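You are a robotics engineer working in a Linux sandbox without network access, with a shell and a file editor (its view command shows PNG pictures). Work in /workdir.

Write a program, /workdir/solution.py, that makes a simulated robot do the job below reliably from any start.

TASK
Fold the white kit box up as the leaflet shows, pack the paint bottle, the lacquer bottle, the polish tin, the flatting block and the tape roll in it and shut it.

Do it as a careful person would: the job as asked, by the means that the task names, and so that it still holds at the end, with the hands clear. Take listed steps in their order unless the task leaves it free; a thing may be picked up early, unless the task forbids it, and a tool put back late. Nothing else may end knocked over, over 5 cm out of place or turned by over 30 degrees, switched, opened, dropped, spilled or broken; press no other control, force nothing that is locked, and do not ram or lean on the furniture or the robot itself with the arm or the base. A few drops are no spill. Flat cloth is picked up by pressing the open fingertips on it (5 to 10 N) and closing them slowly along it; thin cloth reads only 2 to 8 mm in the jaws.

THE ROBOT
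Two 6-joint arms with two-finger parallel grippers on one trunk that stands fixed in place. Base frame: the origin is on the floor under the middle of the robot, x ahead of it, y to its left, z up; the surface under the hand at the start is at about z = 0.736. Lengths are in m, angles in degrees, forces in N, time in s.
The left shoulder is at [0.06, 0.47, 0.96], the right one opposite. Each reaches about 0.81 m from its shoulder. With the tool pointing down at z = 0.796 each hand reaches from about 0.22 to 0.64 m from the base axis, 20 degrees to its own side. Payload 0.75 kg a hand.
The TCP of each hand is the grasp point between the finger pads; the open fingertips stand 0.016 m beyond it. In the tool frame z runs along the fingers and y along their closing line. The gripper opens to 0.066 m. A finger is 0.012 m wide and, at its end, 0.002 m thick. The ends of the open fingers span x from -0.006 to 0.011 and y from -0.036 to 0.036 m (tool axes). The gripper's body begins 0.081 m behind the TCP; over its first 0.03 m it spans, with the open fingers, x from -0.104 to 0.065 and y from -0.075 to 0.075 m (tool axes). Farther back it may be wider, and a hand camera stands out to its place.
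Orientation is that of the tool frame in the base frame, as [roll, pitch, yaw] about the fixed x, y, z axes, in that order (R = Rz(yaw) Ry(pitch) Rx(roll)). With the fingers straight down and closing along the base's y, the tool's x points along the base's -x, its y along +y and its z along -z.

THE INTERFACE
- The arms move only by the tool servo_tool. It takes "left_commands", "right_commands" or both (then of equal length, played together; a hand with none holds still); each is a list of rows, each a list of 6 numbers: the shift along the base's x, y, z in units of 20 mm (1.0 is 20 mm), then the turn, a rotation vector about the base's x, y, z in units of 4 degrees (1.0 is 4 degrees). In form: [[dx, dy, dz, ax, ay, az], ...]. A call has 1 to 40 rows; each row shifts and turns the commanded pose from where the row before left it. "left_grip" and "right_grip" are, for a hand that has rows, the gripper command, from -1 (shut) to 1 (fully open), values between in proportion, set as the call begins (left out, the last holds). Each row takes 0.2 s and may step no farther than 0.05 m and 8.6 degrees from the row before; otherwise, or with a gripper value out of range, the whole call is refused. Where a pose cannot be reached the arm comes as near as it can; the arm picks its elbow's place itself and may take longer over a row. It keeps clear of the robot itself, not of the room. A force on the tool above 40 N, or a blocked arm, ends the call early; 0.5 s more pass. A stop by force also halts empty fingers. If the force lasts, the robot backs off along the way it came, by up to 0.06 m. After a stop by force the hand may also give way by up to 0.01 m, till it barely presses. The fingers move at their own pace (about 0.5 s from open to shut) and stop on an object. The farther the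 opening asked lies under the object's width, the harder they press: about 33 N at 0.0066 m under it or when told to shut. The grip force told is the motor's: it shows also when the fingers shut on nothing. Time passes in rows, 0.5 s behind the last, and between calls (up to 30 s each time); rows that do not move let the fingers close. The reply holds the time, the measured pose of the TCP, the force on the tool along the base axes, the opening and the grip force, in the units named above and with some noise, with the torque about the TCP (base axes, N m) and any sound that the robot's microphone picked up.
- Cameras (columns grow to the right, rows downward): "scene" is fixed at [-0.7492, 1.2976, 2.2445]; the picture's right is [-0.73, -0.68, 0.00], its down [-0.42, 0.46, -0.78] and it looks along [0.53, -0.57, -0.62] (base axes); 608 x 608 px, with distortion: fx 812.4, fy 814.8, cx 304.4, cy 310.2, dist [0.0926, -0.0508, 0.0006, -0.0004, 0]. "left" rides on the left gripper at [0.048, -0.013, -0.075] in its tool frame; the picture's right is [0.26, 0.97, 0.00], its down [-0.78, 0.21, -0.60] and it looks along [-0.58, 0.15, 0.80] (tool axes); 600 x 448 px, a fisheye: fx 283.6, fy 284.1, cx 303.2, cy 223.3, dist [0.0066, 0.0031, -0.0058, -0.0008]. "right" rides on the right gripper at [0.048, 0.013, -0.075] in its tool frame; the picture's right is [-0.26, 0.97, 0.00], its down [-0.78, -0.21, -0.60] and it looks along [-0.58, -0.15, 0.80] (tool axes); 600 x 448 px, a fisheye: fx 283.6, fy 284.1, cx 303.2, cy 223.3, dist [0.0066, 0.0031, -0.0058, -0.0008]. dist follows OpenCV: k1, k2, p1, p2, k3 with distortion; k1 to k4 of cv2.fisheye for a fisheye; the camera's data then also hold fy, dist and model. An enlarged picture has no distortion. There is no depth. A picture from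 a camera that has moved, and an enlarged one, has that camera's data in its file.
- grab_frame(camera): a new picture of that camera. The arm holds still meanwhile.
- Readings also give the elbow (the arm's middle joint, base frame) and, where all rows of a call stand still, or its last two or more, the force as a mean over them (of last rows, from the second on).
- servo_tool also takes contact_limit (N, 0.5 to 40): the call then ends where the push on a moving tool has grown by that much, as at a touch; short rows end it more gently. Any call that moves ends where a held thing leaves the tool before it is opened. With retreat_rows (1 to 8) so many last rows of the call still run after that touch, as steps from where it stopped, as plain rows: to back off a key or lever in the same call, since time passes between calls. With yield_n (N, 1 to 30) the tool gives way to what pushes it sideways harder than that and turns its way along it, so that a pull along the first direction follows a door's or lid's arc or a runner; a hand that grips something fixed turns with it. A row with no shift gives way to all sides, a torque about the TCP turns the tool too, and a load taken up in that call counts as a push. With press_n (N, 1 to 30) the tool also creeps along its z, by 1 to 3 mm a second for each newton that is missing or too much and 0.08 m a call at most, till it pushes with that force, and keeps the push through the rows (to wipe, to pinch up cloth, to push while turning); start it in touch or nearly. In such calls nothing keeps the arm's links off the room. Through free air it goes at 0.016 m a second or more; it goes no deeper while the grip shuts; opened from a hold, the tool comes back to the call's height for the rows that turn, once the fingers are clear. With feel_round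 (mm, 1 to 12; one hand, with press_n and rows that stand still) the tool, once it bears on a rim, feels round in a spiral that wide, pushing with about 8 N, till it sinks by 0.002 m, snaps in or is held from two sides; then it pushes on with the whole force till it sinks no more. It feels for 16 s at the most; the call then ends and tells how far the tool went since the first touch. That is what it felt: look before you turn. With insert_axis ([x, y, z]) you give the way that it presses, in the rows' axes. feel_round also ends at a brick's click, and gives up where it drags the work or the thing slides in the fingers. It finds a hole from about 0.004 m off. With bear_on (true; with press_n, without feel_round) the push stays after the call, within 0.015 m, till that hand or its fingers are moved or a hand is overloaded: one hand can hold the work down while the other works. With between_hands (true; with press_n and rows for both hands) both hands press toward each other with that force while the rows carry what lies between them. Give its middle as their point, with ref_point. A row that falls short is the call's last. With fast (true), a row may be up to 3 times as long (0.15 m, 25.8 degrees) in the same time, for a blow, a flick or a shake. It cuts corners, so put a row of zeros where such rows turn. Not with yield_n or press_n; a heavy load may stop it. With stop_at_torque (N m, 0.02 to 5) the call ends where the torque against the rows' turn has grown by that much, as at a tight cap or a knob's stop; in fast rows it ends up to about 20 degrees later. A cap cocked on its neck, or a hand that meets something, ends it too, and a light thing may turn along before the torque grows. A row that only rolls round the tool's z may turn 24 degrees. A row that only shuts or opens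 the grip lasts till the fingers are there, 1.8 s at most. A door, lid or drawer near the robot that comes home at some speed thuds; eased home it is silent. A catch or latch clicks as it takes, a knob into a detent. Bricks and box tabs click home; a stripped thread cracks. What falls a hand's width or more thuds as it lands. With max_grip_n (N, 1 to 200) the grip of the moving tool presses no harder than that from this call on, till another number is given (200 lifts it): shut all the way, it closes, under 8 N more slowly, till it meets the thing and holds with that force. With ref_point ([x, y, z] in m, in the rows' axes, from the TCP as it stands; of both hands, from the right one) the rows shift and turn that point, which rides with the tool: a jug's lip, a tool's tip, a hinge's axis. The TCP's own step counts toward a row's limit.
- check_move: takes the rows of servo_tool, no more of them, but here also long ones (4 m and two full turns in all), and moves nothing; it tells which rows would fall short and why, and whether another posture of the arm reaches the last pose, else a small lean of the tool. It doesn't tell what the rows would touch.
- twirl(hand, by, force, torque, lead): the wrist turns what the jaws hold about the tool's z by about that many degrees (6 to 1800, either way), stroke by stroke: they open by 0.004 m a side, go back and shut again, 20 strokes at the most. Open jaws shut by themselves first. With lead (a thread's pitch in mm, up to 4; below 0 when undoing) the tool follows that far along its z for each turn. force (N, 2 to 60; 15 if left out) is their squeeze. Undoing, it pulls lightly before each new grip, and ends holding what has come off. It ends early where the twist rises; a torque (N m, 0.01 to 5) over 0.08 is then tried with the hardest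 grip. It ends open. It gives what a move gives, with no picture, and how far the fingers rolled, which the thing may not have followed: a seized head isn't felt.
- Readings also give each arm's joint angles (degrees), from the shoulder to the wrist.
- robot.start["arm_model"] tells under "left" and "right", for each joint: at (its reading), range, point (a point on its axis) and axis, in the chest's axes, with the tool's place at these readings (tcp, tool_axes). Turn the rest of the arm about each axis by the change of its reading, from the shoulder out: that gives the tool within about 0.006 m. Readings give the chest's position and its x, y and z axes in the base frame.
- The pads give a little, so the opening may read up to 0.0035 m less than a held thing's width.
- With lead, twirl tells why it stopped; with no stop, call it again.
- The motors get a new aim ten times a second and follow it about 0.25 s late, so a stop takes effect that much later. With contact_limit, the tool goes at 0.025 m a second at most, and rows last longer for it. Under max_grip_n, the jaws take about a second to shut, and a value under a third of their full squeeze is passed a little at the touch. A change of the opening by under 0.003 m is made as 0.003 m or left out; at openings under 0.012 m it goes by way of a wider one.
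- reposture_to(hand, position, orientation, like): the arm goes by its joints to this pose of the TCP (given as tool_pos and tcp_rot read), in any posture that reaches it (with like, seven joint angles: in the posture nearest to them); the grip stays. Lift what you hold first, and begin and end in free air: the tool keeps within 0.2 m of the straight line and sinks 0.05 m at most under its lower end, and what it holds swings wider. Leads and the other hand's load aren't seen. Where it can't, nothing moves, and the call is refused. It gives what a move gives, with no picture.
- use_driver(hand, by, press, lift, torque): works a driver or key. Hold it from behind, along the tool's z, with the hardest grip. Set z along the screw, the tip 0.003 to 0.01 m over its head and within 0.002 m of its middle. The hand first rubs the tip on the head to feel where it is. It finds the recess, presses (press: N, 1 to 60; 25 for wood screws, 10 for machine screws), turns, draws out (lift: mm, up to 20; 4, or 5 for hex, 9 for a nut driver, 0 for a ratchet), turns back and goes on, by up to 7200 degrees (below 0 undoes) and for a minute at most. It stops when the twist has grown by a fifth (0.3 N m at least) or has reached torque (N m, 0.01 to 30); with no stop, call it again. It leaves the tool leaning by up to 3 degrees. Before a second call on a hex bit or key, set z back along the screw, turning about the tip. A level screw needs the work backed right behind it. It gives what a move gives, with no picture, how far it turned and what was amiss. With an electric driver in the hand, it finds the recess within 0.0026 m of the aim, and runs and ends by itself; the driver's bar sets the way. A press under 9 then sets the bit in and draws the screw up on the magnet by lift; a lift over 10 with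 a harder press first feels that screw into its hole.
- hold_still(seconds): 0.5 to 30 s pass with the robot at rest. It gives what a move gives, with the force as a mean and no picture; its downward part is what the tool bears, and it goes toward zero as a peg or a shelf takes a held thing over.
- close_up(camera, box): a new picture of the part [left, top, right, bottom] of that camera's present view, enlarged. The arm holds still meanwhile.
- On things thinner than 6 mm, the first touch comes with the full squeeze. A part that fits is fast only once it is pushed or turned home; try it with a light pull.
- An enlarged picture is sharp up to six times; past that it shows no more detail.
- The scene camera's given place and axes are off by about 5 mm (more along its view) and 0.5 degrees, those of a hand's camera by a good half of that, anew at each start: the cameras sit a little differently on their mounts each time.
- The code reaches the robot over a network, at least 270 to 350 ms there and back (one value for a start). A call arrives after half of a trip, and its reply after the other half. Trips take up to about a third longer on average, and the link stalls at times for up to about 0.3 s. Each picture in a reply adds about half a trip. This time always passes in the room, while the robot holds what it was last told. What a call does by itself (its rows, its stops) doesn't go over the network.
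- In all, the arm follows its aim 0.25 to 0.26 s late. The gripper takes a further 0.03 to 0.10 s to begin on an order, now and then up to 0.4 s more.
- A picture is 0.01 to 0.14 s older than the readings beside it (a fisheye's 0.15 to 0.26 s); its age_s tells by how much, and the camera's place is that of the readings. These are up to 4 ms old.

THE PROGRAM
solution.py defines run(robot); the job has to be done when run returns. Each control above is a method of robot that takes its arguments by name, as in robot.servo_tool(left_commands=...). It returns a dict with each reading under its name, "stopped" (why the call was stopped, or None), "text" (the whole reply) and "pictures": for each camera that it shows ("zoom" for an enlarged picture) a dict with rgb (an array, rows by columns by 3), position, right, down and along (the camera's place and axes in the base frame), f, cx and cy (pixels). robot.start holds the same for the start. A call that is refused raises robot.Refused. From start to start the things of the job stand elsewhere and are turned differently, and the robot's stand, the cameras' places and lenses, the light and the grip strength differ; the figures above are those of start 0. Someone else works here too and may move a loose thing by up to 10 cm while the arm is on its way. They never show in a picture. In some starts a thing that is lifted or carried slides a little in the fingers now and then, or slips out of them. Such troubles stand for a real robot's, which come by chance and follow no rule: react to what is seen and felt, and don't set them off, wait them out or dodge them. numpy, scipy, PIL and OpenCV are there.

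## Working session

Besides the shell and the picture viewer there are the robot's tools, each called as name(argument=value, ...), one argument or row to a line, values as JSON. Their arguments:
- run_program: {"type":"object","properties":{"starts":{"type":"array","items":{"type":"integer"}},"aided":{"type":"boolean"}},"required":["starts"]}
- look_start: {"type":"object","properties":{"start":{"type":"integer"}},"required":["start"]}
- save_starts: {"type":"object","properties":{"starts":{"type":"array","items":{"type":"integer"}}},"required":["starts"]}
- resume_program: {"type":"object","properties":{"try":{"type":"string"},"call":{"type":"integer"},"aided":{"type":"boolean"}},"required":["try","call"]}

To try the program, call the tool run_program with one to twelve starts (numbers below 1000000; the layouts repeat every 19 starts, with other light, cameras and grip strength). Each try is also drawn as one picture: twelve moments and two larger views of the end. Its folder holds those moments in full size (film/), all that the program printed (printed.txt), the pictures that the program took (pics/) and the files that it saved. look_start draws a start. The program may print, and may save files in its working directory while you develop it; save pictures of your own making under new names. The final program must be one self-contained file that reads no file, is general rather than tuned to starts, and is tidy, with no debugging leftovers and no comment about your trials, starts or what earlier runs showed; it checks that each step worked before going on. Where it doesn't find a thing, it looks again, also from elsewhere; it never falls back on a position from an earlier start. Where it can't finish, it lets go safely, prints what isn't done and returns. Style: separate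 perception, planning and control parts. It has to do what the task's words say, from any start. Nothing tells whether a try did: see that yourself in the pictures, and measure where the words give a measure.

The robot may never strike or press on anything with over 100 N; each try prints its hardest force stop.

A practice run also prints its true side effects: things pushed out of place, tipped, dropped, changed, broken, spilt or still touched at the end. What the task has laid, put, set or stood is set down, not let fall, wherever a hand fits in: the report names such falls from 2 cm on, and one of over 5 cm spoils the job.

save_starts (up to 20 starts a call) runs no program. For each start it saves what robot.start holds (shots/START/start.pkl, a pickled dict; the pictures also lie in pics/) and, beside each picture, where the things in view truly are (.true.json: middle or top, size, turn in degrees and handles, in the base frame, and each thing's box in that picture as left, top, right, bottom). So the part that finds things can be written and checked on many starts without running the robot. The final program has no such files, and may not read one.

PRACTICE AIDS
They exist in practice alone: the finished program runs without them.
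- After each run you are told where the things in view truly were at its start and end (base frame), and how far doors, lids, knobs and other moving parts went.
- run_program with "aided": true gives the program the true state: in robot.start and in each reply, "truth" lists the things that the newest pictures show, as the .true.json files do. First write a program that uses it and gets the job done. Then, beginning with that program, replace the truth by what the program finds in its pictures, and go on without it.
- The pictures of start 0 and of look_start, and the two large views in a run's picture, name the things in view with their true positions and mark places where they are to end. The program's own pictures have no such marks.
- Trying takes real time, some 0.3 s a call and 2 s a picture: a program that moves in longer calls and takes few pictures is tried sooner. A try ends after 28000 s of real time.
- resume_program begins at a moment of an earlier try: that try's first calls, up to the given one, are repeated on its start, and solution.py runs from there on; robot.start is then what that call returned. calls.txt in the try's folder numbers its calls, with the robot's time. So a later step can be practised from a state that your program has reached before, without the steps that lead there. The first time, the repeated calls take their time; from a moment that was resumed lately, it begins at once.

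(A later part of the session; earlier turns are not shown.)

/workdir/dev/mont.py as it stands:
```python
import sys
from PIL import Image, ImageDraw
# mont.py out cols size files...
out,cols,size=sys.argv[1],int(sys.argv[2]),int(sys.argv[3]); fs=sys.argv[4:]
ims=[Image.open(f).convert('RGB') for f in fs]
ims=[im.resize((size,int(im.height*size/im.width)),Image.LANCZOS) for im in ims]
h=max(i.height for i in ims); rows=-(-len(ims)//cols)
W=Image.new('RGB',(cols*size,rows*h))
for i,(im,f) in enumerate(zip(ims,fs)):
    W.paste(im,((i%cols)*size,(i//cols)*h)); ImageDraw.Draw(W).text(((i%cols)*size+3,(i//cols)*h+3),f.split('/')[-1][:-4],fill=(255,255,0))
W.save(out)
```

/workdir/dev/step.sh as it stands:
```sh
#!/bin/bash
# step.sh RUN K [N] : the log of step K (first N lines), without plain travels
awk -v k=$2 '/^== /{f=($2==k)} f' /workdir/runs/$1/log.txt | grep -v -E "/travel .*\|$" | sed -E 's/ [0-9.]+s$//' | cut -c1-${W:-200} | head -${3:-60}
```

```bash
cd /workdir && dev/step.sh 068_start1 12 120; ls runs/068_start1 runs/068_start1/pics | head -80; cat exp/p1.py
```

```text
== 12 experiment call 213 t=540
214 inspect/travel l[-39 345 153] e[1 0 3] F[10 -4 -1] w66 | s+=89 be+=88 w+=98 s-=89 be-=87 box=[393 -119 0 0] paint=[547 -428 757 160 0] lacquer=[480 -359 757 2 0] polish=[674 -299 756 50 0] flattin
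LOOK [2] ok fit [94] [390.6 -116.8 0.3] d[-2.4 2.2 0.3]
218 experiment/pin r[43 204 4] e[-2 1 1] F[13 16 22] w0 |
LOOK [6] ok fit [93] [390.6 -116.7 0.3] d[-2.4 2.3 0.3]
TRY 1 5 8 5
221 experiment l[-112 251 0] e[-2 2 -2] F[-17 10 7] w53 |
g 4.8
226 experiment l[-92 246 16] e[14 -3 12] F[-1 1 -7] w50 |
g 0.1 angle 0.7
227 experiment l[-89 245 19] e[14 -4 11] F[-1 0 -8] w50 |
g 0.0 angle 0.7
228 experiment l[-120 248 33] e[2 -1 4] F[6 -8 -8] w50 |
LOOK [18] ok fit [95] [390.6 -116.9 0.1] d[-2.4 2.1 0.1]
TRY 1 11 8 5
233 experiment l[-113 254 0] e[-3 4 -4] F[-18 11 8] w52 |
g 5.1
238 experiment l[-113 253 1] e[-7 4 -6] F[-18 7 -17] w54 |
g 8.0 angle 0.7
239 experiment l[-112 253 2] e[-8 4 -8] F[-18 4 -20] w54 |
g 8.5 angle 0.7
240 experiment l[-120 248 35] e[2 -1 3] F[6 -7 -7] w50 |
LOOK [30] ok fit [93] [390.7 -117. 0.1] d[-2.3 2. 0.1]
TRY 0.1 11 8 5
245 experiment l[-113 253 0] e[-3 4 -4] F[-19 14 12] w53 |
g 5.3
246 experiment l[-112 253 1] e[-7 4 -5] F[-18 10 -15] w54 |
g 7.8 angle 0.7
247 experiment l[-112 253 2] e[-8 4 -7] F[-18 5 -20] w54 |
g 8.2 angle 0.7
248 experiment l[-121 247 33] e[1 -2 3] F[5 -8 -7] w50 |
LOOK [38] ok fit [92] [390.7 -117.3 0.1] d[-2.3 1.7 0.1]
TRY 0.1 5 8 5
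253 experiment l[-113 250 -1] e[-3 1 -2] F[-17 9 11] w52 |
g 5.2
254 experiment l[-106 249 3] e[-1 0 -1] F[-10 2 -8] w52 | w-=2
g 4.7 angle 2.3
255 experiment l[-105 248 5] e[-1 -1 -1] F[-12 4 -10] w53 | w-=5 box=[394 -121 0 0]
g 5.9 angle 5.1
256 experiment l[-120 248 30] e[1 -1 2] F[6 -8 -6] w50 | w-=0
LOOK [46] ok fit [97] [392.1 -118.7 -0.1] d[-1.9 2.3 -0.1]
TRY 1 16 8 5
# 260 ["left hand out of reach, approached as far as the arm can: row 8 (row 8: the arm would meet the robot's body; short by 0.015 m an
# 261 ["left hand out of reach, approached as far as the arm can: row 3 (row 3: the arm would meet the robot's body; short by 0.004 m an
261 experiment l[-119 250 13] e[-8 1 7] F[-2 2 3] w50 |
g 0.1
262 experiment l[-111 247 25] e[-5 -2 15] F[-1 2 -8] w50 |
g 0.1 angle 0.0
263 experiment l[-109 247 28] e[-4 -2 16] F[0 1 -8] w50 |
g 0.0 angle 0.0
264 experiment l[-137 248 42] e[-14 -1 9] F[5 -8 -7] w50 |
LOOK [54] ok fit [95] [391.9 -118.4 -0.1] d[-2.1 2.6 -0.1]
TRY 1 8 14 3
269 experiment l[-114 252 3] e[-4 3 -1] F[-23 13 10] w54 |
g 8.0
270 experiment l[-91 246 19] e[15 -3 13] F[1 -2 -6] w50 |
g 0.1 angle 0.0
271 experiment l[-89 247 22] e[15 -3 13] F[-2 0 -7] w50 |
g 0.1 angle 0.0
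272 experiment l[-127 249 35] e[-5 0 4] F[6 -7 -7] w50 |
LOOK [62] ok fit [99] [391.9 -118.5 -0.2] d[-2.1 2.5 -0.2]
runs/068_start1:
calls.txt
film
film.png
log.pkl
log.txt
looks.pkl
pics
printed.txt
solution.py
states.pkl

runs/068_start1/pics:
252_left.json
252_left.png
254_left.json
254_left.png
258_left.json
258_left.png
262_right.json
262_right.png
263_zoom.json
263_zoom.png
264_left.json
264_left.png
265_zoom.json
265_zoom.png
271_left.json
271_left.png
274_right.json
274_right.png
275_zoom.json
275_zoom.png
276_left.json
276_left.png
277_zoom.json
277_zoom.png
283_left.json
283_left.png
292_left.json
292_left.png
300_left.json
300_left.png
309_left.json
309_left.png
317_left.json
317_left.png

def zoom(job, d, hand, point, half=50):
    v = job.mover.view(hand); x, y = v.project(apply(job.box.place, point))
    x, y = np.clip(x, half, 600 - half), np.clip(y, half, 448 - half)
    d.close_up(camera=hand, box=[int(x - half), int(y - half * .75), int(x + half), int(y + half * .75)])
def experiment(job, d):
    name = "wing-" if FIRST == 12 else "side+"; leaf = LEAVES[name]; role = 1 - leaf.hold.role; hand = job.hand(role)
    job.inspect({role: leaf.lookout}); job.pin(leaf.hold); job.look([role])
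    L, o = np.linalg.norm(leaf.out), unit(leaf.out)
    def stop(lean, roll, out, up, push=(0, 0, 0)):
        axes = turn(np.cross(Z, o), roll) @ aim(lean - Z, leaf.under)
        corner = (-6 * np.sign(axes[2, 0]), np.sign(axes[:, 1] @ o) * leaf.width / 2, 0)
        return at(leaf.hinge + o * out + Z * up, axes, corner, push)
    for k, (lf, roll, fr, down) in enumerate(((1, 5, 8, 5), (1, 11, 8, 5), (0.1, 11, 8, 5), (0.1, 5, 8, 5), (1, 16, 8, 5), (1, 8, 14, 3))):
        d.say("TRY", lf, roll, fr, down)
        S = partial(stop, leaf.leans[0] * lf, roll); jam = -fr * o
        job.travel({role: S(L + 11, 6)}, leaf.width)
        job.go(role, [S(L + 7, -1.5), S(L + 7, -1.5, -3 * Z), S(L, -1.5, jam - down * Z)], speed=30); d.say("  g", d.last[hand + "_grip_force"])
        if k < 2: zoom(job, d, job.hand(1 - role), leaf.hinge + leaf.out * 0.5); zoom(job, d, hand, leaf.hinge + leaf.out)
        for a in (4, 8):
            push = jam * cos(a) + Z * (2 - 8 * sin(a)) + min(3, 0.2 * a) * (Z * cos(a) - o * sin(a))
            job.go(role, [S(L * cos(a) - 8 * min(1, a / 15) ** 0.5, L * sin(a) - 1.5, push)], speed=30); d.say("  g", d.last[hand + "_grip_force"], "angle", true_box(d.truth)["folds"][name])
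        job.go(role, [S(L + 12, L * 0.6)])
        job.inspect({role: leaf.lookout})
```

```bash
cd /workdir; wc -l src/*
```

```text
  168 src/a_base.py
  137 src/b1_box.py
  183 src/b2_see.py
  126 src/b3_items.py
   68 src/b4_scene.py
  301 src/c1_fold.py
  130 src/c2_pack.py
  196 src/d_control.py
  416 src/e_job.py
 1725 total
```

```bash
cd /workdir && cat src/a_base.py src/c1_fold.py
```

```text
"""Folds the white kit box up from its flat blank, packs five things in it and shuts it."""

from contextlib import suppress
from functools import cached_property, partial
from typing import NamedTuple

import cv2
import numpy as np
from scipy.optimize import least_squares
from scipy.spatial import KDTree
from scipy.spatial.transform import Rotation

# ============================================================== geometry helpers
# Lengths are in millimetres; poses are 4 x 4 matrices.

X, Y, Z = np.eye(3)
HANDS = ("left", "right")


def unit(v):
    v = np.asarray(v, float)
    return v / np.linalg.norm(v, axis=-1, keepdims=True)


def dot(a, b):
    return np.sum(a * b, axis=-1)


def sin(degrees):
    return np.sin(np.radians(degrees))


def cos(degrees):
    return np.cos(np.radians(degrees))


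def grid(*ranges):
    return np.stack(np.meshgrid(*ranges, indexing="ij"), axis=-1).reshape(-1, len(ranges))


def around(reach, step):
    return np.arange(-int(reach / step), int(reach / step) + 1) * float(step)


def from_rotvec(v):
    return cv2.Rodrigues(np.asarray(v, float))[0]


def to_rotvec(m):
    skew = np.array([m[2, 1] - m[1, 2], m[0, 2] - m[2, 0], m[1, 0] - m[0, 1]]) / 2
    angle = np.arctan2(np.linalg.norm(skew), (np.trace(m) - 1) / 2)
    return skew / np.sinc(angle / np.pi) if angle < 3 else Rotation.from_matrix(m).as_rotvec()


def turn(axis, degrees):
    return from_rotvec(unit(axis) * np.radians(degrees))


def pose(point=(0, 0, 0), axes=np.eye(3)):
    t = np.eye(4)
    t[:3, :3], t[:3, 3] = axes, point
    return t


def nudge(values):
    """The pose for a shift (mm) and a rotation vector (degrees)."""
    return pose(values[:3], from_rotvec(np.radians(values[3:])))


def inverse(t):
    return pose(-t[:3, :3].T @ t[:3, 3], t[:3, :3].T)


def apply(t, points):
    return np.asarray(points, float) @ t[:3, :3].T + t[:3, 3]


def about(point, axis, degrees):
    r = turn(axis, degrees)
    return pose(point - r @ point, r)


def gap(a, b):
    """Shift (mm) and rotation vector (rad) that lead from pose a to pose b."""
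    return b[:3, 3] - a[:3, 3], to_rotvec(b[:3, :3] @ a[:3, :3].T)


def is_near(a, b, length=15.0, degrees=25.0):
    shift, spin = gap(a, b)
    return np.linalg.norm(shift) < length and np.linalg.norm(spin) < np.radians(degrees)


def blend(a, b, share):
    shift, spin = gap(a, b)
    return pose(a[:3, 3] + shift * share, from_rotvec(spin * share) @ a[:3, :3])


def wrap(degrees, period=360.0):
    return (degrees + period / 2) % period - period / 2


# ============================================================== arm model

SHOULDER = {"left": np.array([60.0, 470.0, 960.0]), "right": np.array([60.0, -470.0, 960.0])}
READ_SIGN = {"left": np.array([-1, 1, 1, -1, 1, -1]), "right": np.ones(6)}
JOINT_LOW = np.radians([-175, -104, 2, -175, -105, -175])
JOINT_HIGH = np.radians([175, 70, 178, 175, 126, 175])
UPPER_ARM = np.array([59.55, 0.0, 300.0])
FOREARM, WRIST_TO_TCP = 300.0, 199.74
FULL_OPEN = 66.0
ROUGH_TABLE_HEIGHT = 738.0
TIP = pose((3.0, 0.0, 16.0))  # the point between the fingertips, in the tool frame


def chain(hand, q):
    """The tip's pose, and a point on and the direction of each joint's axis."""
    r1 = from_rotvec(Z * q[0])
    elbow = SHOULDER[hand] + r1 @ from_rotvec(Y * q[1]) @ UPPER_ARM
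    r3 = r1 @ from_rotvec(Y * (q[1] + q[2] - np.pi / 2))
    wrist = elbow + r3[:, 0] * FOREARM
    r4 = r3 @ from_rotvec(X * q[3])
    r5 = r4 @ from_rotvec(Y * q[4])
    r = r5 @ from_rotvec(X * q[5]) @ turn(Y, 90)
    points = np.array([SHOULDER[hand], SHOULDER[hand], elbow, wrist, wrist, wrist])
    axes = np.array([Z, r1[:, 1], r1[:, 1], r3[:, 0], r4[:, 1], r5[:, 0]])
    return pose(wrist + r[:, 2] * WRIST_TO_TCP, r) @ TIP, points, axes


def forward(hand, q):
    return chain(hand, q)[0]


def wrist_of(tip):
    return apply(tip, -TIP[:3, 3] - Z * WRIST_TO_TCP)


def joints_for(hand, tip):
    """Joint angles for a tip pose (elbow up, wrist bent down); stretched if it is too far."""
    w = wrist_of(tip) - SHOULDER[hand]
    heading, reach, span = np.arctan2(w[1], w[0]), np.hypot(w[0], w[1]), np.linalg.norm(w)
    upper = np.linalg.norm(UPPER_ARM)
    rise = np.arctan2(w[2], reach) + np.arccos(min(1.0, (upper**2 + span**2 - FOREARM**2) / (2 * upper * span)))
    shoulder = np.pi / 2 - rise - np.arctan2(UPPER_ARM[0], UPPER_ARM[2])
    pitch = np.arctan2(upper * np.sin(rise) - w[2], reach - upper * np.cos(rise))
    m = (from_rotvec(Z * heading) @ from_rotvec(Y * pitch)).T @ tip[:3, :3] @ turn(Y, -90)
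    return np.array([heading, shoulder, pitch - shoulder + np.pi / 2, np.arctan2(m[1, 0], -m[2, 0]),
                     np.arccos(np.clip(m[0, 0], -1, 1)), np.arctan2(m[0, 1], m[0, 2])])


def gravity_torque(hand, q):
    """The torque of the arm's own weight about each joint, in N m."""
    tip, points, axes = chain(hand, q)
    _, shoulder, elbow, wrist = points[:4]
    links = ((0.93, shoulder + 0.7 * (elbow - shoulder), 2), (0.9, elbow + 0.65 * (wrist - elbow), 3),
             (0.7, wrist + tip[:3, :3] @ (-20, 0, 100), 6))
    return sum(np.cross(axes, middle - points)[:, 2] * -0.00981 * mass * (np.arange(6) < joints)
               for mass, middle, joints in links)


def sag(hand, q):
    return np.radians([0, 0.12, 0.15, 0.85, 0.65, 0]) * gravity_torque(hand, q)


def aim(along, under):
    """Tool axes with the fingers along one direction and the camera's side toward another."""
    z = unit(along)
    x = unit(under - z * np.dot(under, z))
    return np.stack([x, np.cross(z, x), z], axis=1)
# ============================================================== planning: what the arms can do

HAND_CORNERS = np.array([(0, 75, -100), (0, -75, -100), (-115, 24, -115), (-115, -24, -115), (62, 0, -100)])


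def strain(hand, tip):
    """0 for a tip pose that the arm takes with ease, well clear of the trunk; more, the farther it is from that."""
    q = np.degrees(joints_for(hand, tip))
    beyond = (q[1] - 66, 18 - q[2], 20 - q[4], q[4] - 118, abs(q[5]) - 163, 180 - apply(tip, HAND_CORNERS)[:, 0].min())
    return sum(max(b, 0) for b in beyond)


def way_strain(hand, tips):
    rolls = [joints_for(hand, tip)[5] for tip in tips]
    return max(strain(hand, tip) for tip in tips) + 100 * (np.abs(np.diff(rolls)) > np.pi).any()


class Stop(NamedTuple):
    """A pose for the tip, and the force (N) that it is to push with there."""
    tip: np.ndarray
    push: np.ndarray = np.zeros(3)

    def placed(self, frame):
        """This stop of a frame that may be mirrored, in the base frame."""
        return Stop(frame @ self.tip * (1, np.sign(np.linalg.det(frame)), 1, 1), frame[:3, :3] @ self.push)


def at(point, axes, contact=(0, 0, 0), push=(0, 0, 0)):
    """The stop that puts a point of the hand (contact, in tool axes from the tip) here."""
    return Stop(pose(point, axes) @ pose(-np.array(contact)), np.array(push, float))


def own_side(hand, origin):
    """A frame in which stops laid out for the right hand serve this hand."""
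    return pose(origin, np.diag([1, -np.sign(SHOULDER[hand][1]), 1]))


def survey_stops(hand, shift):
    """Stops from which a hand's camera sees its half of the table."""
    stops = [at((x, -380 + shift, 290), aim((lean, 0, -1), -X)) for x, lean in ((330, -0.2), (430, 0), (510, 0.2))]
    return [stop.placed(own_side(hand, Z * ROUGH_TABLE_HEIGHT)) for stop in stops]


def rest_stop(hand):
    return at((350, -330, 170), aim((0.1, 0.15, -1), -X - Y)).placed(own_side(hand, Z * ROUGH_TABLE_HEIGHT))


def clear_height(box):
    """The height at which the fingertips pass over the box and the things."""
    return max(box.carry(EDGE_PANEL, EDGE_POINT)[:, 2].max(), box.height + 25) + 22


def calibration_stops(hand, blank):
    """Stops from which a hand's camera sees the blank, in postures like those of the work."""
    x, y, z = apply(blank.place, Y * 70)
    frame = own_side(hand, (np.clip(x, 350, 430), np.clip(y, -60, 60) if y * SHOULDER[hand][1] > 0 else 0, z))
    return [at(point, aim((*lean, -1), under)).placed(frame) for point, lean, under in (
        ((0, -150, 150), (0.1, 0.1), -Y), ((-80, -90, 70), (0, 0.2), -Y), ((70, -110, 70), (0.1, 0.5), -Y),
        ((40, -120, 120), (-0.2, 0.3), X - Y), ((0, -20, 90), (0.15, 0.7), -Y), ((0, -150, 70), (0.1, 1.1), -Y),
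        ((20, -60, 110), (0.5, 0.4), -X - Y), ((-90, -80, 90), (0.05, 0.9), -X), ((-100, -130, 110), (0, 0.1), -X))]


# ============================================================== planning: folding
# All in the box frame. The front hand works from the front wall's side, the back hand from the lid's.

FRONT, BACK = 0, 1
WALL_HEIGHT = 53.0
PRIED, RAISED = 6.5, 11.0  # the folds from which a finger gets under a panel, and under the lid
BLANK_SPOT, LID_SPOT, TRAY_Y = (410, -50), (390, -120), -40  # for the walls, for the lid's folds, for packing


def hand_for(role, box):
    return "right" if (role == FRONT) == (box.side > 0) else "left"


def lookout(role, x=0.0):
    """Where a hand waits over its end of the tray and looks at it."""
    toward = 1 if role == FRONT else -1
    return at((x, -150 * toward, 130), aim((0.1, 0.28 * toward, -1), -toward * Y))


def lid_lookout(x=0.0):
    return at((x, 345, 150), aim((0.05, -0.4, -1), -Y))


class Hold(NamedTuple):
    """A hand's shut fingertips pinning the card to the table."""
    role: int
    point: tuple
    along: tuple
    under: tuple

    def stop(self, height, force=0.0):
        return at((*self.point, height), aim(self.along, np.array(self.under)), push=-Z * force)


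def drag_hold(role, blank, spot):
    """The easiest hold with which a hand slides its end of the blank to the spot."""
    y, toward = (-110, 1) if role == FRONT else (170, -1)
    places = [blank.changed((spot - blank.spot) * share).place for share in (0, 0.5, 1)]

    def cost(hold):
        tips = [hold.stop(height).placed(place).tip for place in places for height in (0, 90)]
        return way_strain(hand_for(role, blank), tips) + np.hypot(hold.along[0] - 0.1, hold.along[1] - 0.3 * toward)

    return min((Hold(role, (x, y), (lean_x, lean_y * toward, -1), (0, -toward, 0))
                for x, lean_x, lean_y in grid([0, -50], [-0.1, 0.1, 0.3, 0.5], [0.1, 0.3, 0.5, 0.7, 0.9])), key=cost)


class Leaf(NamedTuple):
    """A panel that lies flat and is raised with the inner face of one open finger."""
    hold: Hold
    lookout: Stop
    hinge: np.ndarray  # the point of the crease in line with where the edge is pried
    out: np.ndarray  # from there to the free edge
    width: float  # the hand's opening
    under: np.ndarray
    leans: tuple  # of the fingers along the crease: to pry, to bend
    shift: np.ndarray  # from where it is pried to where it is bent
    wanted: tuple  # the least angle that will do, and the one to try for
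    bends: tuple  # how far it is bent at first, and at most
    seconds: float = 8.0  # for which it is held bent

    def stop(self, lean, out, up, push=(0, 0, 0), shift=0.0):
        outward = unit(self.out)
        axes = turn(np.cross(Z, outward), 5) @ aim(lean - Z, self.under)
        corner = (-6 * np.sign(axes[2, 0]), np.sign(axes[:, 1] @ outward) * self.width / 2, 0)
        return at(self.hinge + shift + outward * out + Z * up, axes, corner, push)

    def pry(self, lean_factor=1.0):
        """Stops that jam the finger against the cut edge, take it up by friction and leave it."""
        length, lean, outward = np.linalg.norm(self.out), self.leans[0] * lean_factor, unit(self.out)
        to_hold = np.r_[self.hold.point, 0] - self.hinge - self.out
        jam = 8 * to_hold / -(to_hold @ outward)
        stops = [self.stop(lean, length + 11, 6), self.stop(lean, length + 7, -1.5),
                 self.stop(lean, length + 7, -1.5, -3 * Z), self.stop(lean, length, -1.5, jam - 5 * Z)]
        for a in (4, 8, 16, 24, 32, 45):
            push = jam * cos(a) + Z * (2 - 8 * sin(a)) + min(3, 0.2 * a) * (Z * cos(a) - outward * sin(a))
            stops.append(self.stop(lean, length * cos(a) - 8 * min(1, a / 15) ** 0.5, length * sin(a) - 1.5, push))
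        return stops + [self.stop(lean, length + 12, length * 0.6)]

    def bend(self, now, angle, lean_factor=1.0):
        """Stops that push the raised panel over to this angle; the last four let it spring back."""
        length, lean, outward = np.linalg.norm(self.out), self.leans[1] * lean_factor, unit(self.out)
        arm = length - 12
        there = [(length + 10, 4, Z * 0)] + ([(arm, 6, Z * 0)] if now < 45 else [])
        there += [(arm * cos(a), arm * sin(a), 3 * (Z * cos(a) - outward * sin(a)))
                  for a in np.linspace(30, angle, int(angle / 25) + 1)]
        back = [(0, arm, Z * 0), (arm * 0.7, arm, Z * 0), (length * 0.9, arm, Z * 0), (length * 0.9, 75, Z * 0)]
        return [self.stop(lean, *values, shift=self.shift) for values in there + back]


LEAVES = {
    "side+": Leaf(Hold(BACK, (-40, -5), (0.2, -0.6, -1), (0, 1, 0)), lookout(FRONT, 60), np.array([96.5, -65, 0]),
                  51 * X, 60, -Y, (0.2 * Y, 0.6 * Y), 10 * Y, (68, 77), (145, 150), 14),
    "side-": Leaf(Hold(BACK, (35, -5), (0.15, -0.7, -1), (-1, 1, 0)), lookout(FRONT, -60), np.array([-96.5, -20, 0]),
                  -51 * X, 60, -Y, (0.2 * Y, 0.2 * Y), -35 * Y, (68, 77), (145, 150), 14),
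    "inner": Leaf(Hold(BACK, (0, 64), (0.1, -0.6, -1), (0, 1, 0)), at((20, -215, 130), aim((0.1, 0.2, -1), -Y)),
                  np.array([0, -133.5, 0]), -61 * Y, 50, -X, (0.02 * X, 0.02 * X), 0 * X, (6, 6), (0, 0)),
    "wing+": Leaf(Hold(FRONT, (-20, 203), (0.15, 0.7, -1), (0, -1, 0)), lid_lookout(40), np.array([92, 255, 0]),
                  42.5 * X, 50, -Y, (-0.2 * Y, -0.2 * Y), 5 * Y, (84, 90), (160, 170)),
    "wing-": Leaf(Hold(FRONT, (45, 203), (0.15, 0.7, -1), (0, -1, 0)), lid_lookout(-40), np.array([-92, 255, 0]),
                  -42.5 * X, 50, -Y, (-0.2 * Y, -0.2 * Y), 5 * Y, (84, 90), (160, 170)),
    # The flap is creased only in part: its spring against the front wall is what keeps the lid shut.
    "flap": Leaf(Hold(FRONT, (0, 190), (0.15, 0.7, -1), (0, -1, 0)), at((-10, 400, 110), aim((0.05, -0.6, -1), -X)),
                 np.array([10, 300.4, 0]), 41.6 * Y, 50, -X, (0.1 * X, 0.1 * X), 45 * X, (42, 48), (98, 135)),
}
EAR_HOLDS = {"front": Hold(BACK, (0, 68), (0.1, -0.65, -1), (0, 1, 0)),
             "back": Hold(FRONT, (0, -68), (0.05, 0.65, -1), (0, -1, 0))}
FLOOR_HOLD = Hold(FRONT, (0, 20), (0.1, 0.5, -1), (0, -1, 0))
EAR_WIDTH, PUSH_WIDTH, STRADDLE_WIDTH, TUCK_WIDTH = 38.0, 5.0, 34.0, 32.0  # openings


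def ear_ways(name):
    """Stops that sweep an ear inward, low down where that doesn't tip its side, and those that let it go."""
    s, t = 1 if name[-1] == "+" else -1, 1 if name.startswith("back") else -1
    arm = 43 - t

    def stop(a, back=0.0, height=None):
        face = np.array([-s * cos(a), -t * sin(a), 0])
        lean = np.array([0.03 * (s < 0), -t * (np.interp(a, (0, 90), (0.15, 0.4)) if s < 0 and t < 0 else 0.55), 0])
        share = np.clip((a - 60) / 50 if s < 0 else (a - 100) / 40, 0, 1)
        under = turn(Z, s * t * np.interp(a, (105, 150), (0, 48))) @ (t * Y)
        axes = aim(lean * (1 - share) + face * 0.5 * share - Z, under)
        point = (s * (98 - arm * sin(a)), t * (83 + arm * cos(a) + back),
                 height or np.interp(a, (0, 60, 110, 150), (12, 13, 16, 10)))
        return at(point - face * (1.5 + 6 * abs(axes[:, 0] @ face)), axes, (0, s * t * EAR_WIDTH / 2, 0))

    return ([stop(a) for a in (-40, 0, 20, 40, 65, 90, 110, 125, 138, 150)],
            [stop(130), stop(110), stop(90), stop(90, 22), stop(90, 40, 75)])


PINCH_X = 58.0  # in line with a tab
LOCKED = {"front": 90, "rim": 81, "inner": 99, "side+": 89, "side-": 89, "front ear+": 90, "front ear-": 90}
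FRONT_WALL_SHAPES = [dict(zip(("front", "rim", "inner"), folds)) for folds in
                     [(90, 81, 99), *grid([87], [35, 50, 65], [75, 90, 105]), *grid(range(0, 70, 8), [10, 25, 50, 80], [0, 20, 50])]]


def curled(angle, width=0.0):
    """The leading fingertip on the inner wall, when the front wall and the rim are both bent by this angle."""
    y, z = sum(length * np.array([cos(a), sin(a)])
               for length, a in ((51.2, angle), (6.8, 1.5 * angle), (37, 2 * angle), (2, 2 * angle - 90)))
    return leading_tip(-86.5 - y, z, width)


def leading_tip(y, z, width=0.0):
    return at((PINCH_X, y, z), aim((0, 0.56, -1), -X), (0, width / 2 + 1, 0))


def front_wall_way():
    """Stops that get the shut fingers under the pried inner wall and lift it."""
    return [leading_tip(-210, 20), leading_tip(-203, 3), leading_tip(-190, 5)] + [curled(a) for a in (15, 30, 45)]


def roll_over_stages():
    """(stops, opening): one finger backs the front wall while the other wraps the inner wall round the ears."""
    stages = [([curled(55, 50)], 50), ([curled(75, 50)], 50)]
    for outer, inner in (((-92, 32), (-57, 58)), ((-90, 27), (-56, 43)), ((-89, 23), (-59, 32)),
                         ((-89, 19), (-65, 22)), ((-92, 17), (-72, 17))):
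        outer, inner = np.array([PINCH_X, *outer]), np.array([PINCH_X, *inner])
        axes = aim(np.cross(inner - outer, X), -X)
        stages.append(([at((outer + inner) / 2, axes, push=-1.5 * len(stages) * Z)], np.linalg.norm(inner - outer)))
    return stages


def on_rim(y, height, force=0.0):
    """The end of the shut fingers across the front wall's rim."""
    return at((-58, y, WALL_HEIGHT + height), aim((0.25, -0.6, -1), Y), push=-Z * force)


def wall_grip():
    return at((0, -82, 28), aim((0.05, 0, -1), -X))


def on_lid(panel, y, z, back, lid, flap=0.0):
    """Where a point of the lid or its flap is at these folds."""
    box = Box((0, 0, 0), 0, 1, {"back": back, "lid": lid, "flap": flap})
    return apply(box.poses[list(PANELS).index(panel)], (0, y, z))


def flap_grip(back, lid, flap, pull=0.0):
    axes = turn(X, back + lid + flap - 90) @ aim((0.05, 0, -1), -X)
    return at(on_lid("flap", 322, 0, back, lid, flap), axes, push=pull * turn(X, back + lid) @ Y)


def pull_up_ways(flap):
    up = [flap_grip(back, lid, min(flap, most), pull)
          for back, lid, most, pull in ((8, 3, 90, 0), (25, 8, 60, 4), (50, 12, 40, 6), (65, 12, 25, 6))]
    return up, [flap_grip(45, 2, min(flap, 45)), flap_grip(30, 0, flap), flap_grip(16, 0, flap)]


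HIGH_LOOKOUT = at((0, 330, 200), aim((0.05, -0.5, -1), -X))
SHUT = {"back": 88, "lid": 90}
LID_SHAPES = [{"back": back, "lid": lid} for back, lid in
              [*grid(range(10, 45, 3), [0]), *grid(range(30, 90, 7), range(10, 81, 5)), *grid([88], range(70, 97, 2))]]


def tray_stop(y, z):
    """Both open fingertips against the front wall, so that the tray can't slide."""
    return at((0, y, z), aim((0.1, 1.2, -1), -Y), (-5, 0, 0))


def behind_lid(back, lid, lean, along, width, off=3.0):
    """One fingertip on the lid's outside, so far along it from its crease."""
    return at(on_lid("lid", 137.4 + along, -off, back, lid), aim((0.05, -lean, -1), -X), (0, -width / 2, 0))


def lid_ways(back, lid):
    """Stops that push the lid upright, and those that fold it over with a finger on either side of its crease."""
    first = behind_lid(back, lid, 1.3, 148, PUSH_WIDTH, 16)
    way = [first.placed(pose(Y * 60)), first]
    way += [behind_lid(max(back, b), max(lid, l), lean, along, PUSH_WIDTH)
            for b, l, lean, along in ((36, 0, 1.5, 135), (55, 15, 1.2, 120), (60, 30, 1.2, 70), (62, 30, 1.2, 40))]
    return way, [behind_lid(b, l, lean, along, STRADDLE_WIDTH)
                 for b, l, lean, along in ((80, 35, 1.2, 35), (90, 45, 1.2, 37), (90, 60, 1, 37), (90, 70, 0.8, 37))]


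def tuck(lid, tilt, along=144.0, off=0.0):
    """The upper fingertip on the lid, the lower one holding the flap in so that it clears the front wall."""
    axes = turn(X, tilt + lid - 90) @ aim((0.05, 0, -1), -X)
    return at(on_lid("lid", 137.4 + along, -1.5 - off, 90.3, lid), axes, (0, TUCK_WIDTH / 2, 0))


def flap_in_way(flap):
    """Stops that land the lower fingertip on the flap and push along the lid, which bends the flap in."""
    along, off = 151 + 21 * cos(flap), 28 - 21 * sin(flap)
    return [tuck(50, 66, along, off), tuck(60, 66, along, off), tuck(66, 66, along, off),
            tuck(66, 66, 153, 4), tuck(66, 66, 142, 3)]


LID_DOWN_WAY = [tuck(68, 66, 141), tuck(73, 66, 141), tuck(78, 62, 141), tuck(81, 40), tuck(85, 20)]


def on_top(height, force=0.0):
    return at((0, -45, height), aim((0.1, 0.3, -1), -Y), push=-Z * force)


def angles(name, low, high, step=2.5):
    return [{name: a} for a in np.arange(low, high + 0.1, step)]
```

```bash
cd /workdir && cat src/d_control.py; python3 dev/mont.py /tmp/m.png 2 600 runs/068_start1/pics/263_zoom.png runs/068_start1/pics/265_zoom.png runs/068_start1/pics/275_zoom.png runs/068_start1/pics/277_zoom.png
```

```text
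# ============================================================== control

GIVE = np.radians([0.3, 0.48, 0.25, 0, 0, 0])  # a joint's lag for each N m of its motor
STIFFNESS = np.array([130, 265, 227, 100, 150, 50])  # N m a radian, against what the tip touches
LAG_RISING = np.radians([0.1, 0.95, 0.38, 0.1, 0.1, 0.1])  # how far a joint trails its aim
LAG_FALLING = np.radians([0.1, 1.5, 0.42, 0.1, 0.1, 0.1])


class Arm:
    """What is known of one arm: readings, the last command, and how both differ from the truth."""

    def __init__(self, name, reply, calibration):
        self.name, self.calibration = name, calibration
        self.read(reply)
        self.command = forward(name, self.q - sag(name, self.q))
        self.lead = np.zeros(6)
        self.planned = self.q.copy()
        self.goal = Stop(self.tip)
        self.doubt = 1.0  # of the command

    def read(self, reply):
        get = lambda key: np.array(reply[f"{self.name}_{key}"], float)
        axes = Rotation.from_euler("xyz", get("tcp_rot"), degrees=True).as_matrix()
        self.reading = pose(get("tool_pos") * 1000, axes) @ TIP
        self.q = joints_for(self.name, self.reading)
        self.force = get("mean force" if f"{self.name}_mean force" in reply else "ft_force")
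        self.width = float(get("width")) * 1000
        self.pinching = self.width > 1 and get("grip_force") > 4

    @property
    def tip(self):
        return self.calibration.tip(self.name, self.q)

    def solve(self, tip):
        """The joint readings at which the tip truly has this pose."""
        q = joints_for(self.name, tip)
        for _ in range(2):
            q = joints_for(self.name, tip @ inverse(self.calibration.tip(self.name, q)) @ forward(self.name, q))
        return q

    def learn_drift(self):
        """In free air, the motors' torque tells where their aim really lies."""
        _, points, axes = chain(self.name, self.q)
        lag = -GIVE * (np.cross(axes, points[4] - points) @ self.force) / 1000
        self.lead[1:3] = lag[1:3]
        self.command = blend(self.command, forward(self.name, self.q + self.lead - sag(self.name, self.q)), self.doubt)
        self.doubt = max(0.3, self.doubt / 2)
        self.planned = self.q.copy()

    def restart(self):
        """After a stop, the robot takes its commands from where it stands."""
        self.command, self.goal, self.planned, self.doubt = self.reading, Stop(self.tip), self.q.copy(), 1.0

    def rest_of(self, way):
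        return way[np.argmin([np.linalg.norm(gap(self.tip, stop.tip)[0]) for stop in way]):]

    def command_for(self, tip, push):
        """The pose to command so that the tip, held back by friction, arrives here and pushes with this force."""
        q = self.solve(tip)
        _, points, axes = chain(self.name, q)
        q = q + np.cross(axes, tip[:3, 3] - points) @ push / 1000 / STIFFNESS
        step = q - self.planned
        share = np.clip(np.abs(step) / np.radians(0.1), 0, 1)
        self.lead += share * (np.where(step > 0, LAG_RISING, -LAG_FALLING) - self.lead)
        self.planned = q
        margin = np.radians(0.5)
        return forward(self.name, np.clip(q + self.lead - sag(self.name, q), JOINT_LOW + margin, JOINT_HIGH - margin))


class Trouble(Exception):
    """A move was cut short, or a check failed."""


class Slip(Trouble):
    """Something has left the fingers."""


def check(condition, complaint):
    if not condition:
        raise Trouble(complaint)


class Mover:
    """Turns stops into servo rows, and keeps the readings."""

    def __init__(self, robot, calibration):
        self.robot = robot
        self.arms = {hand: Arm(hand, robot.start, calibration) for hand in HANDS}
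        self.clicks = 0

    def move(self, ways=None, widths=None, speed=120.0, rest=1, free=False, **options):
        """Lead each hand through its stops, in step with the other one; free says that they end in free air."""
        ways, widths = ways or {}, widths or {}
        carrying = any(self.arms[hand].pinching for hand in ways.keys() - widths.keys())
        pressing = {hand: [arm.goal] for hand, arm in self.arms.items() if hand not in ways and arm.goal.push.any()}
        for last_try in (carrying, False, True):
            try:
                self.play(ways, widths, speed, rest, **options)
                break
            except Slip:  # card that is only pushed may leave the fingers without harm
                if last_try:
                    raise
                if pressing:
                    self.play(pressing, {}, 40, 1)
                ways = {hand: self.arms[hand].rest_of(way) for hand, way in ways.items()}
        for hand in ways if free else []:
            self.arms[hand].learn_drift()

    def play(self, ways, widths, speed, rest, **options):
        rows = []
        for k in range(max(map(len, ways.values()), default=0)):
            rows += self.leg({hand: way[k] for hand, way in ways.items() if k < len(way)}, speed)
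        rows += [{}] * rest
        for hand, width in widths.items():
            options[f"{hand}_grip"] = float(np.clip(2 * width / FULL_OPEN - 1, -1, 1))
        for k in range(0, len(rows), 40):
            commands = {f"{hand}_commands": [row.get(hand, [0.0] * 6) for row in rows[k:k + 40]] for hand in ways | widths}
            try:
                self.take(self.robot.servo_tool(**commands, **options))
            except self.robot.Refused as refusal:
                self.stopped(str(refusal))

    def leg(self, stops, speed):
        starts = {hand: self.arms[hand].goal for hand in stops}
        count = steps_for([gap(starts[hand].tip, stop.tip) for hand, stop in stops.items()], speed * 0.2, 6.5)
        rows = []
        for share in np.arange(1, count + 1) / count:
            rows += self.rows_to({hand: self.arms[hand].command_for(blend(starts[hand].tip, stop.tip, share),
                                                                    starts[hand].push * (1 - share) + stop.push * share)
                                  for hand, stop in stops.items()})
        for hand, stop in stops.items():
            self.arms[hand].goal = stop
        return rows

    def rows_to(self, commands):
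        to_tcp = inverse(TIP)
        gaps = {hand: gap(self.arms[hand].command @ to_tcp, command @ to_tcp) for hand, command in commands.items()}
        count = steps_for(gaps.values(), 49, 8.5)
        for hand, command in commands.items():
            self.arms[hand].command = command
        return [{hand: (np.r_[shift / 20, np.degrees(spin) / 4] / count).tolist()
                 for hand, (shift, spin) in gaps.items()}] * count

    def take(self, reply):
        self.clicks += reply["text"].count("click")
        for arm in self.arms.values():
            arm.read(reply)
        if reply["stopped"]:
            self.stopped(reply["stopped"])

    def stopped(self, reason):
        for arm in self.arms.values():
            arm.restart()
        raise (Slip if "left the tool" in reason else Trouble)(reason)

    def wait(self, seconds):
        self.take(self.robot.hold_still(seconds=seconds))

    def grip(self, hand, width, rest=4, force=200.0):
        """Set the opening with the arm at rest; returns the opening reached."""
        self.move(widths={hand: width}, rest=rest, max_grip_n=force)
        return self.arms[hand].width

    def settle(self, hand):
        arm = self.arms[hand]
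        for _ in range(2):
            if np.linalg.norm(gap(arm.tip, arm.goal.tip)[0]) > 2:
                self.move({hand: [arm.goal]}, free=True)

    def travel(self, stops, height, width=None):
        """Lead hands up to a height, across with all joints turning evenly, and down to their stops."""
        def raised(tip):
            return pose(Z * max(height - tip[2, 3], 0)) @ tip

        low = [hand for hand in stops if self.arms[hand].goal.tip[2, 3] < height - 3]
        if low:
            self.move({hand: [Stop(self.arms[hand].tip), Stop(raised(self.arms[hand].tip))] for hand in low}, free=True)
        ways = {}
        for hand, stop in stops.items():
            a, b = joints_for(hand, self.arms[hand].goal.tip), joints_for(hand, raised(stop.tip))
            between = np.linspace(a, b, int(np.degrees(np.abs(b - a).max()) / 25) + 2)[1:-1]
            ways[hand] = [Stop(raised(forward(hand, q))) for q in between] + [Stop(raised(stop.tip)), stop]
        self.move(ways, {hand: width for hand in stops if width is not None}, speed=160, free=True)

    def view(self, hand):
        view = View(self.robot.grab_frame(camera=hand)["pictures"][hand], hand, self.arms[hand].q)
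        view.place = self.arms[hand].calibration.camera(view)
        return view


def steps_for(gaps, length, degrees):
    return int(max(max(np.linalg.norm(shift) / length, np.degrees(np.linalg.norm(spin)) / degrees) for shift, spin in gaps)) + 1
```

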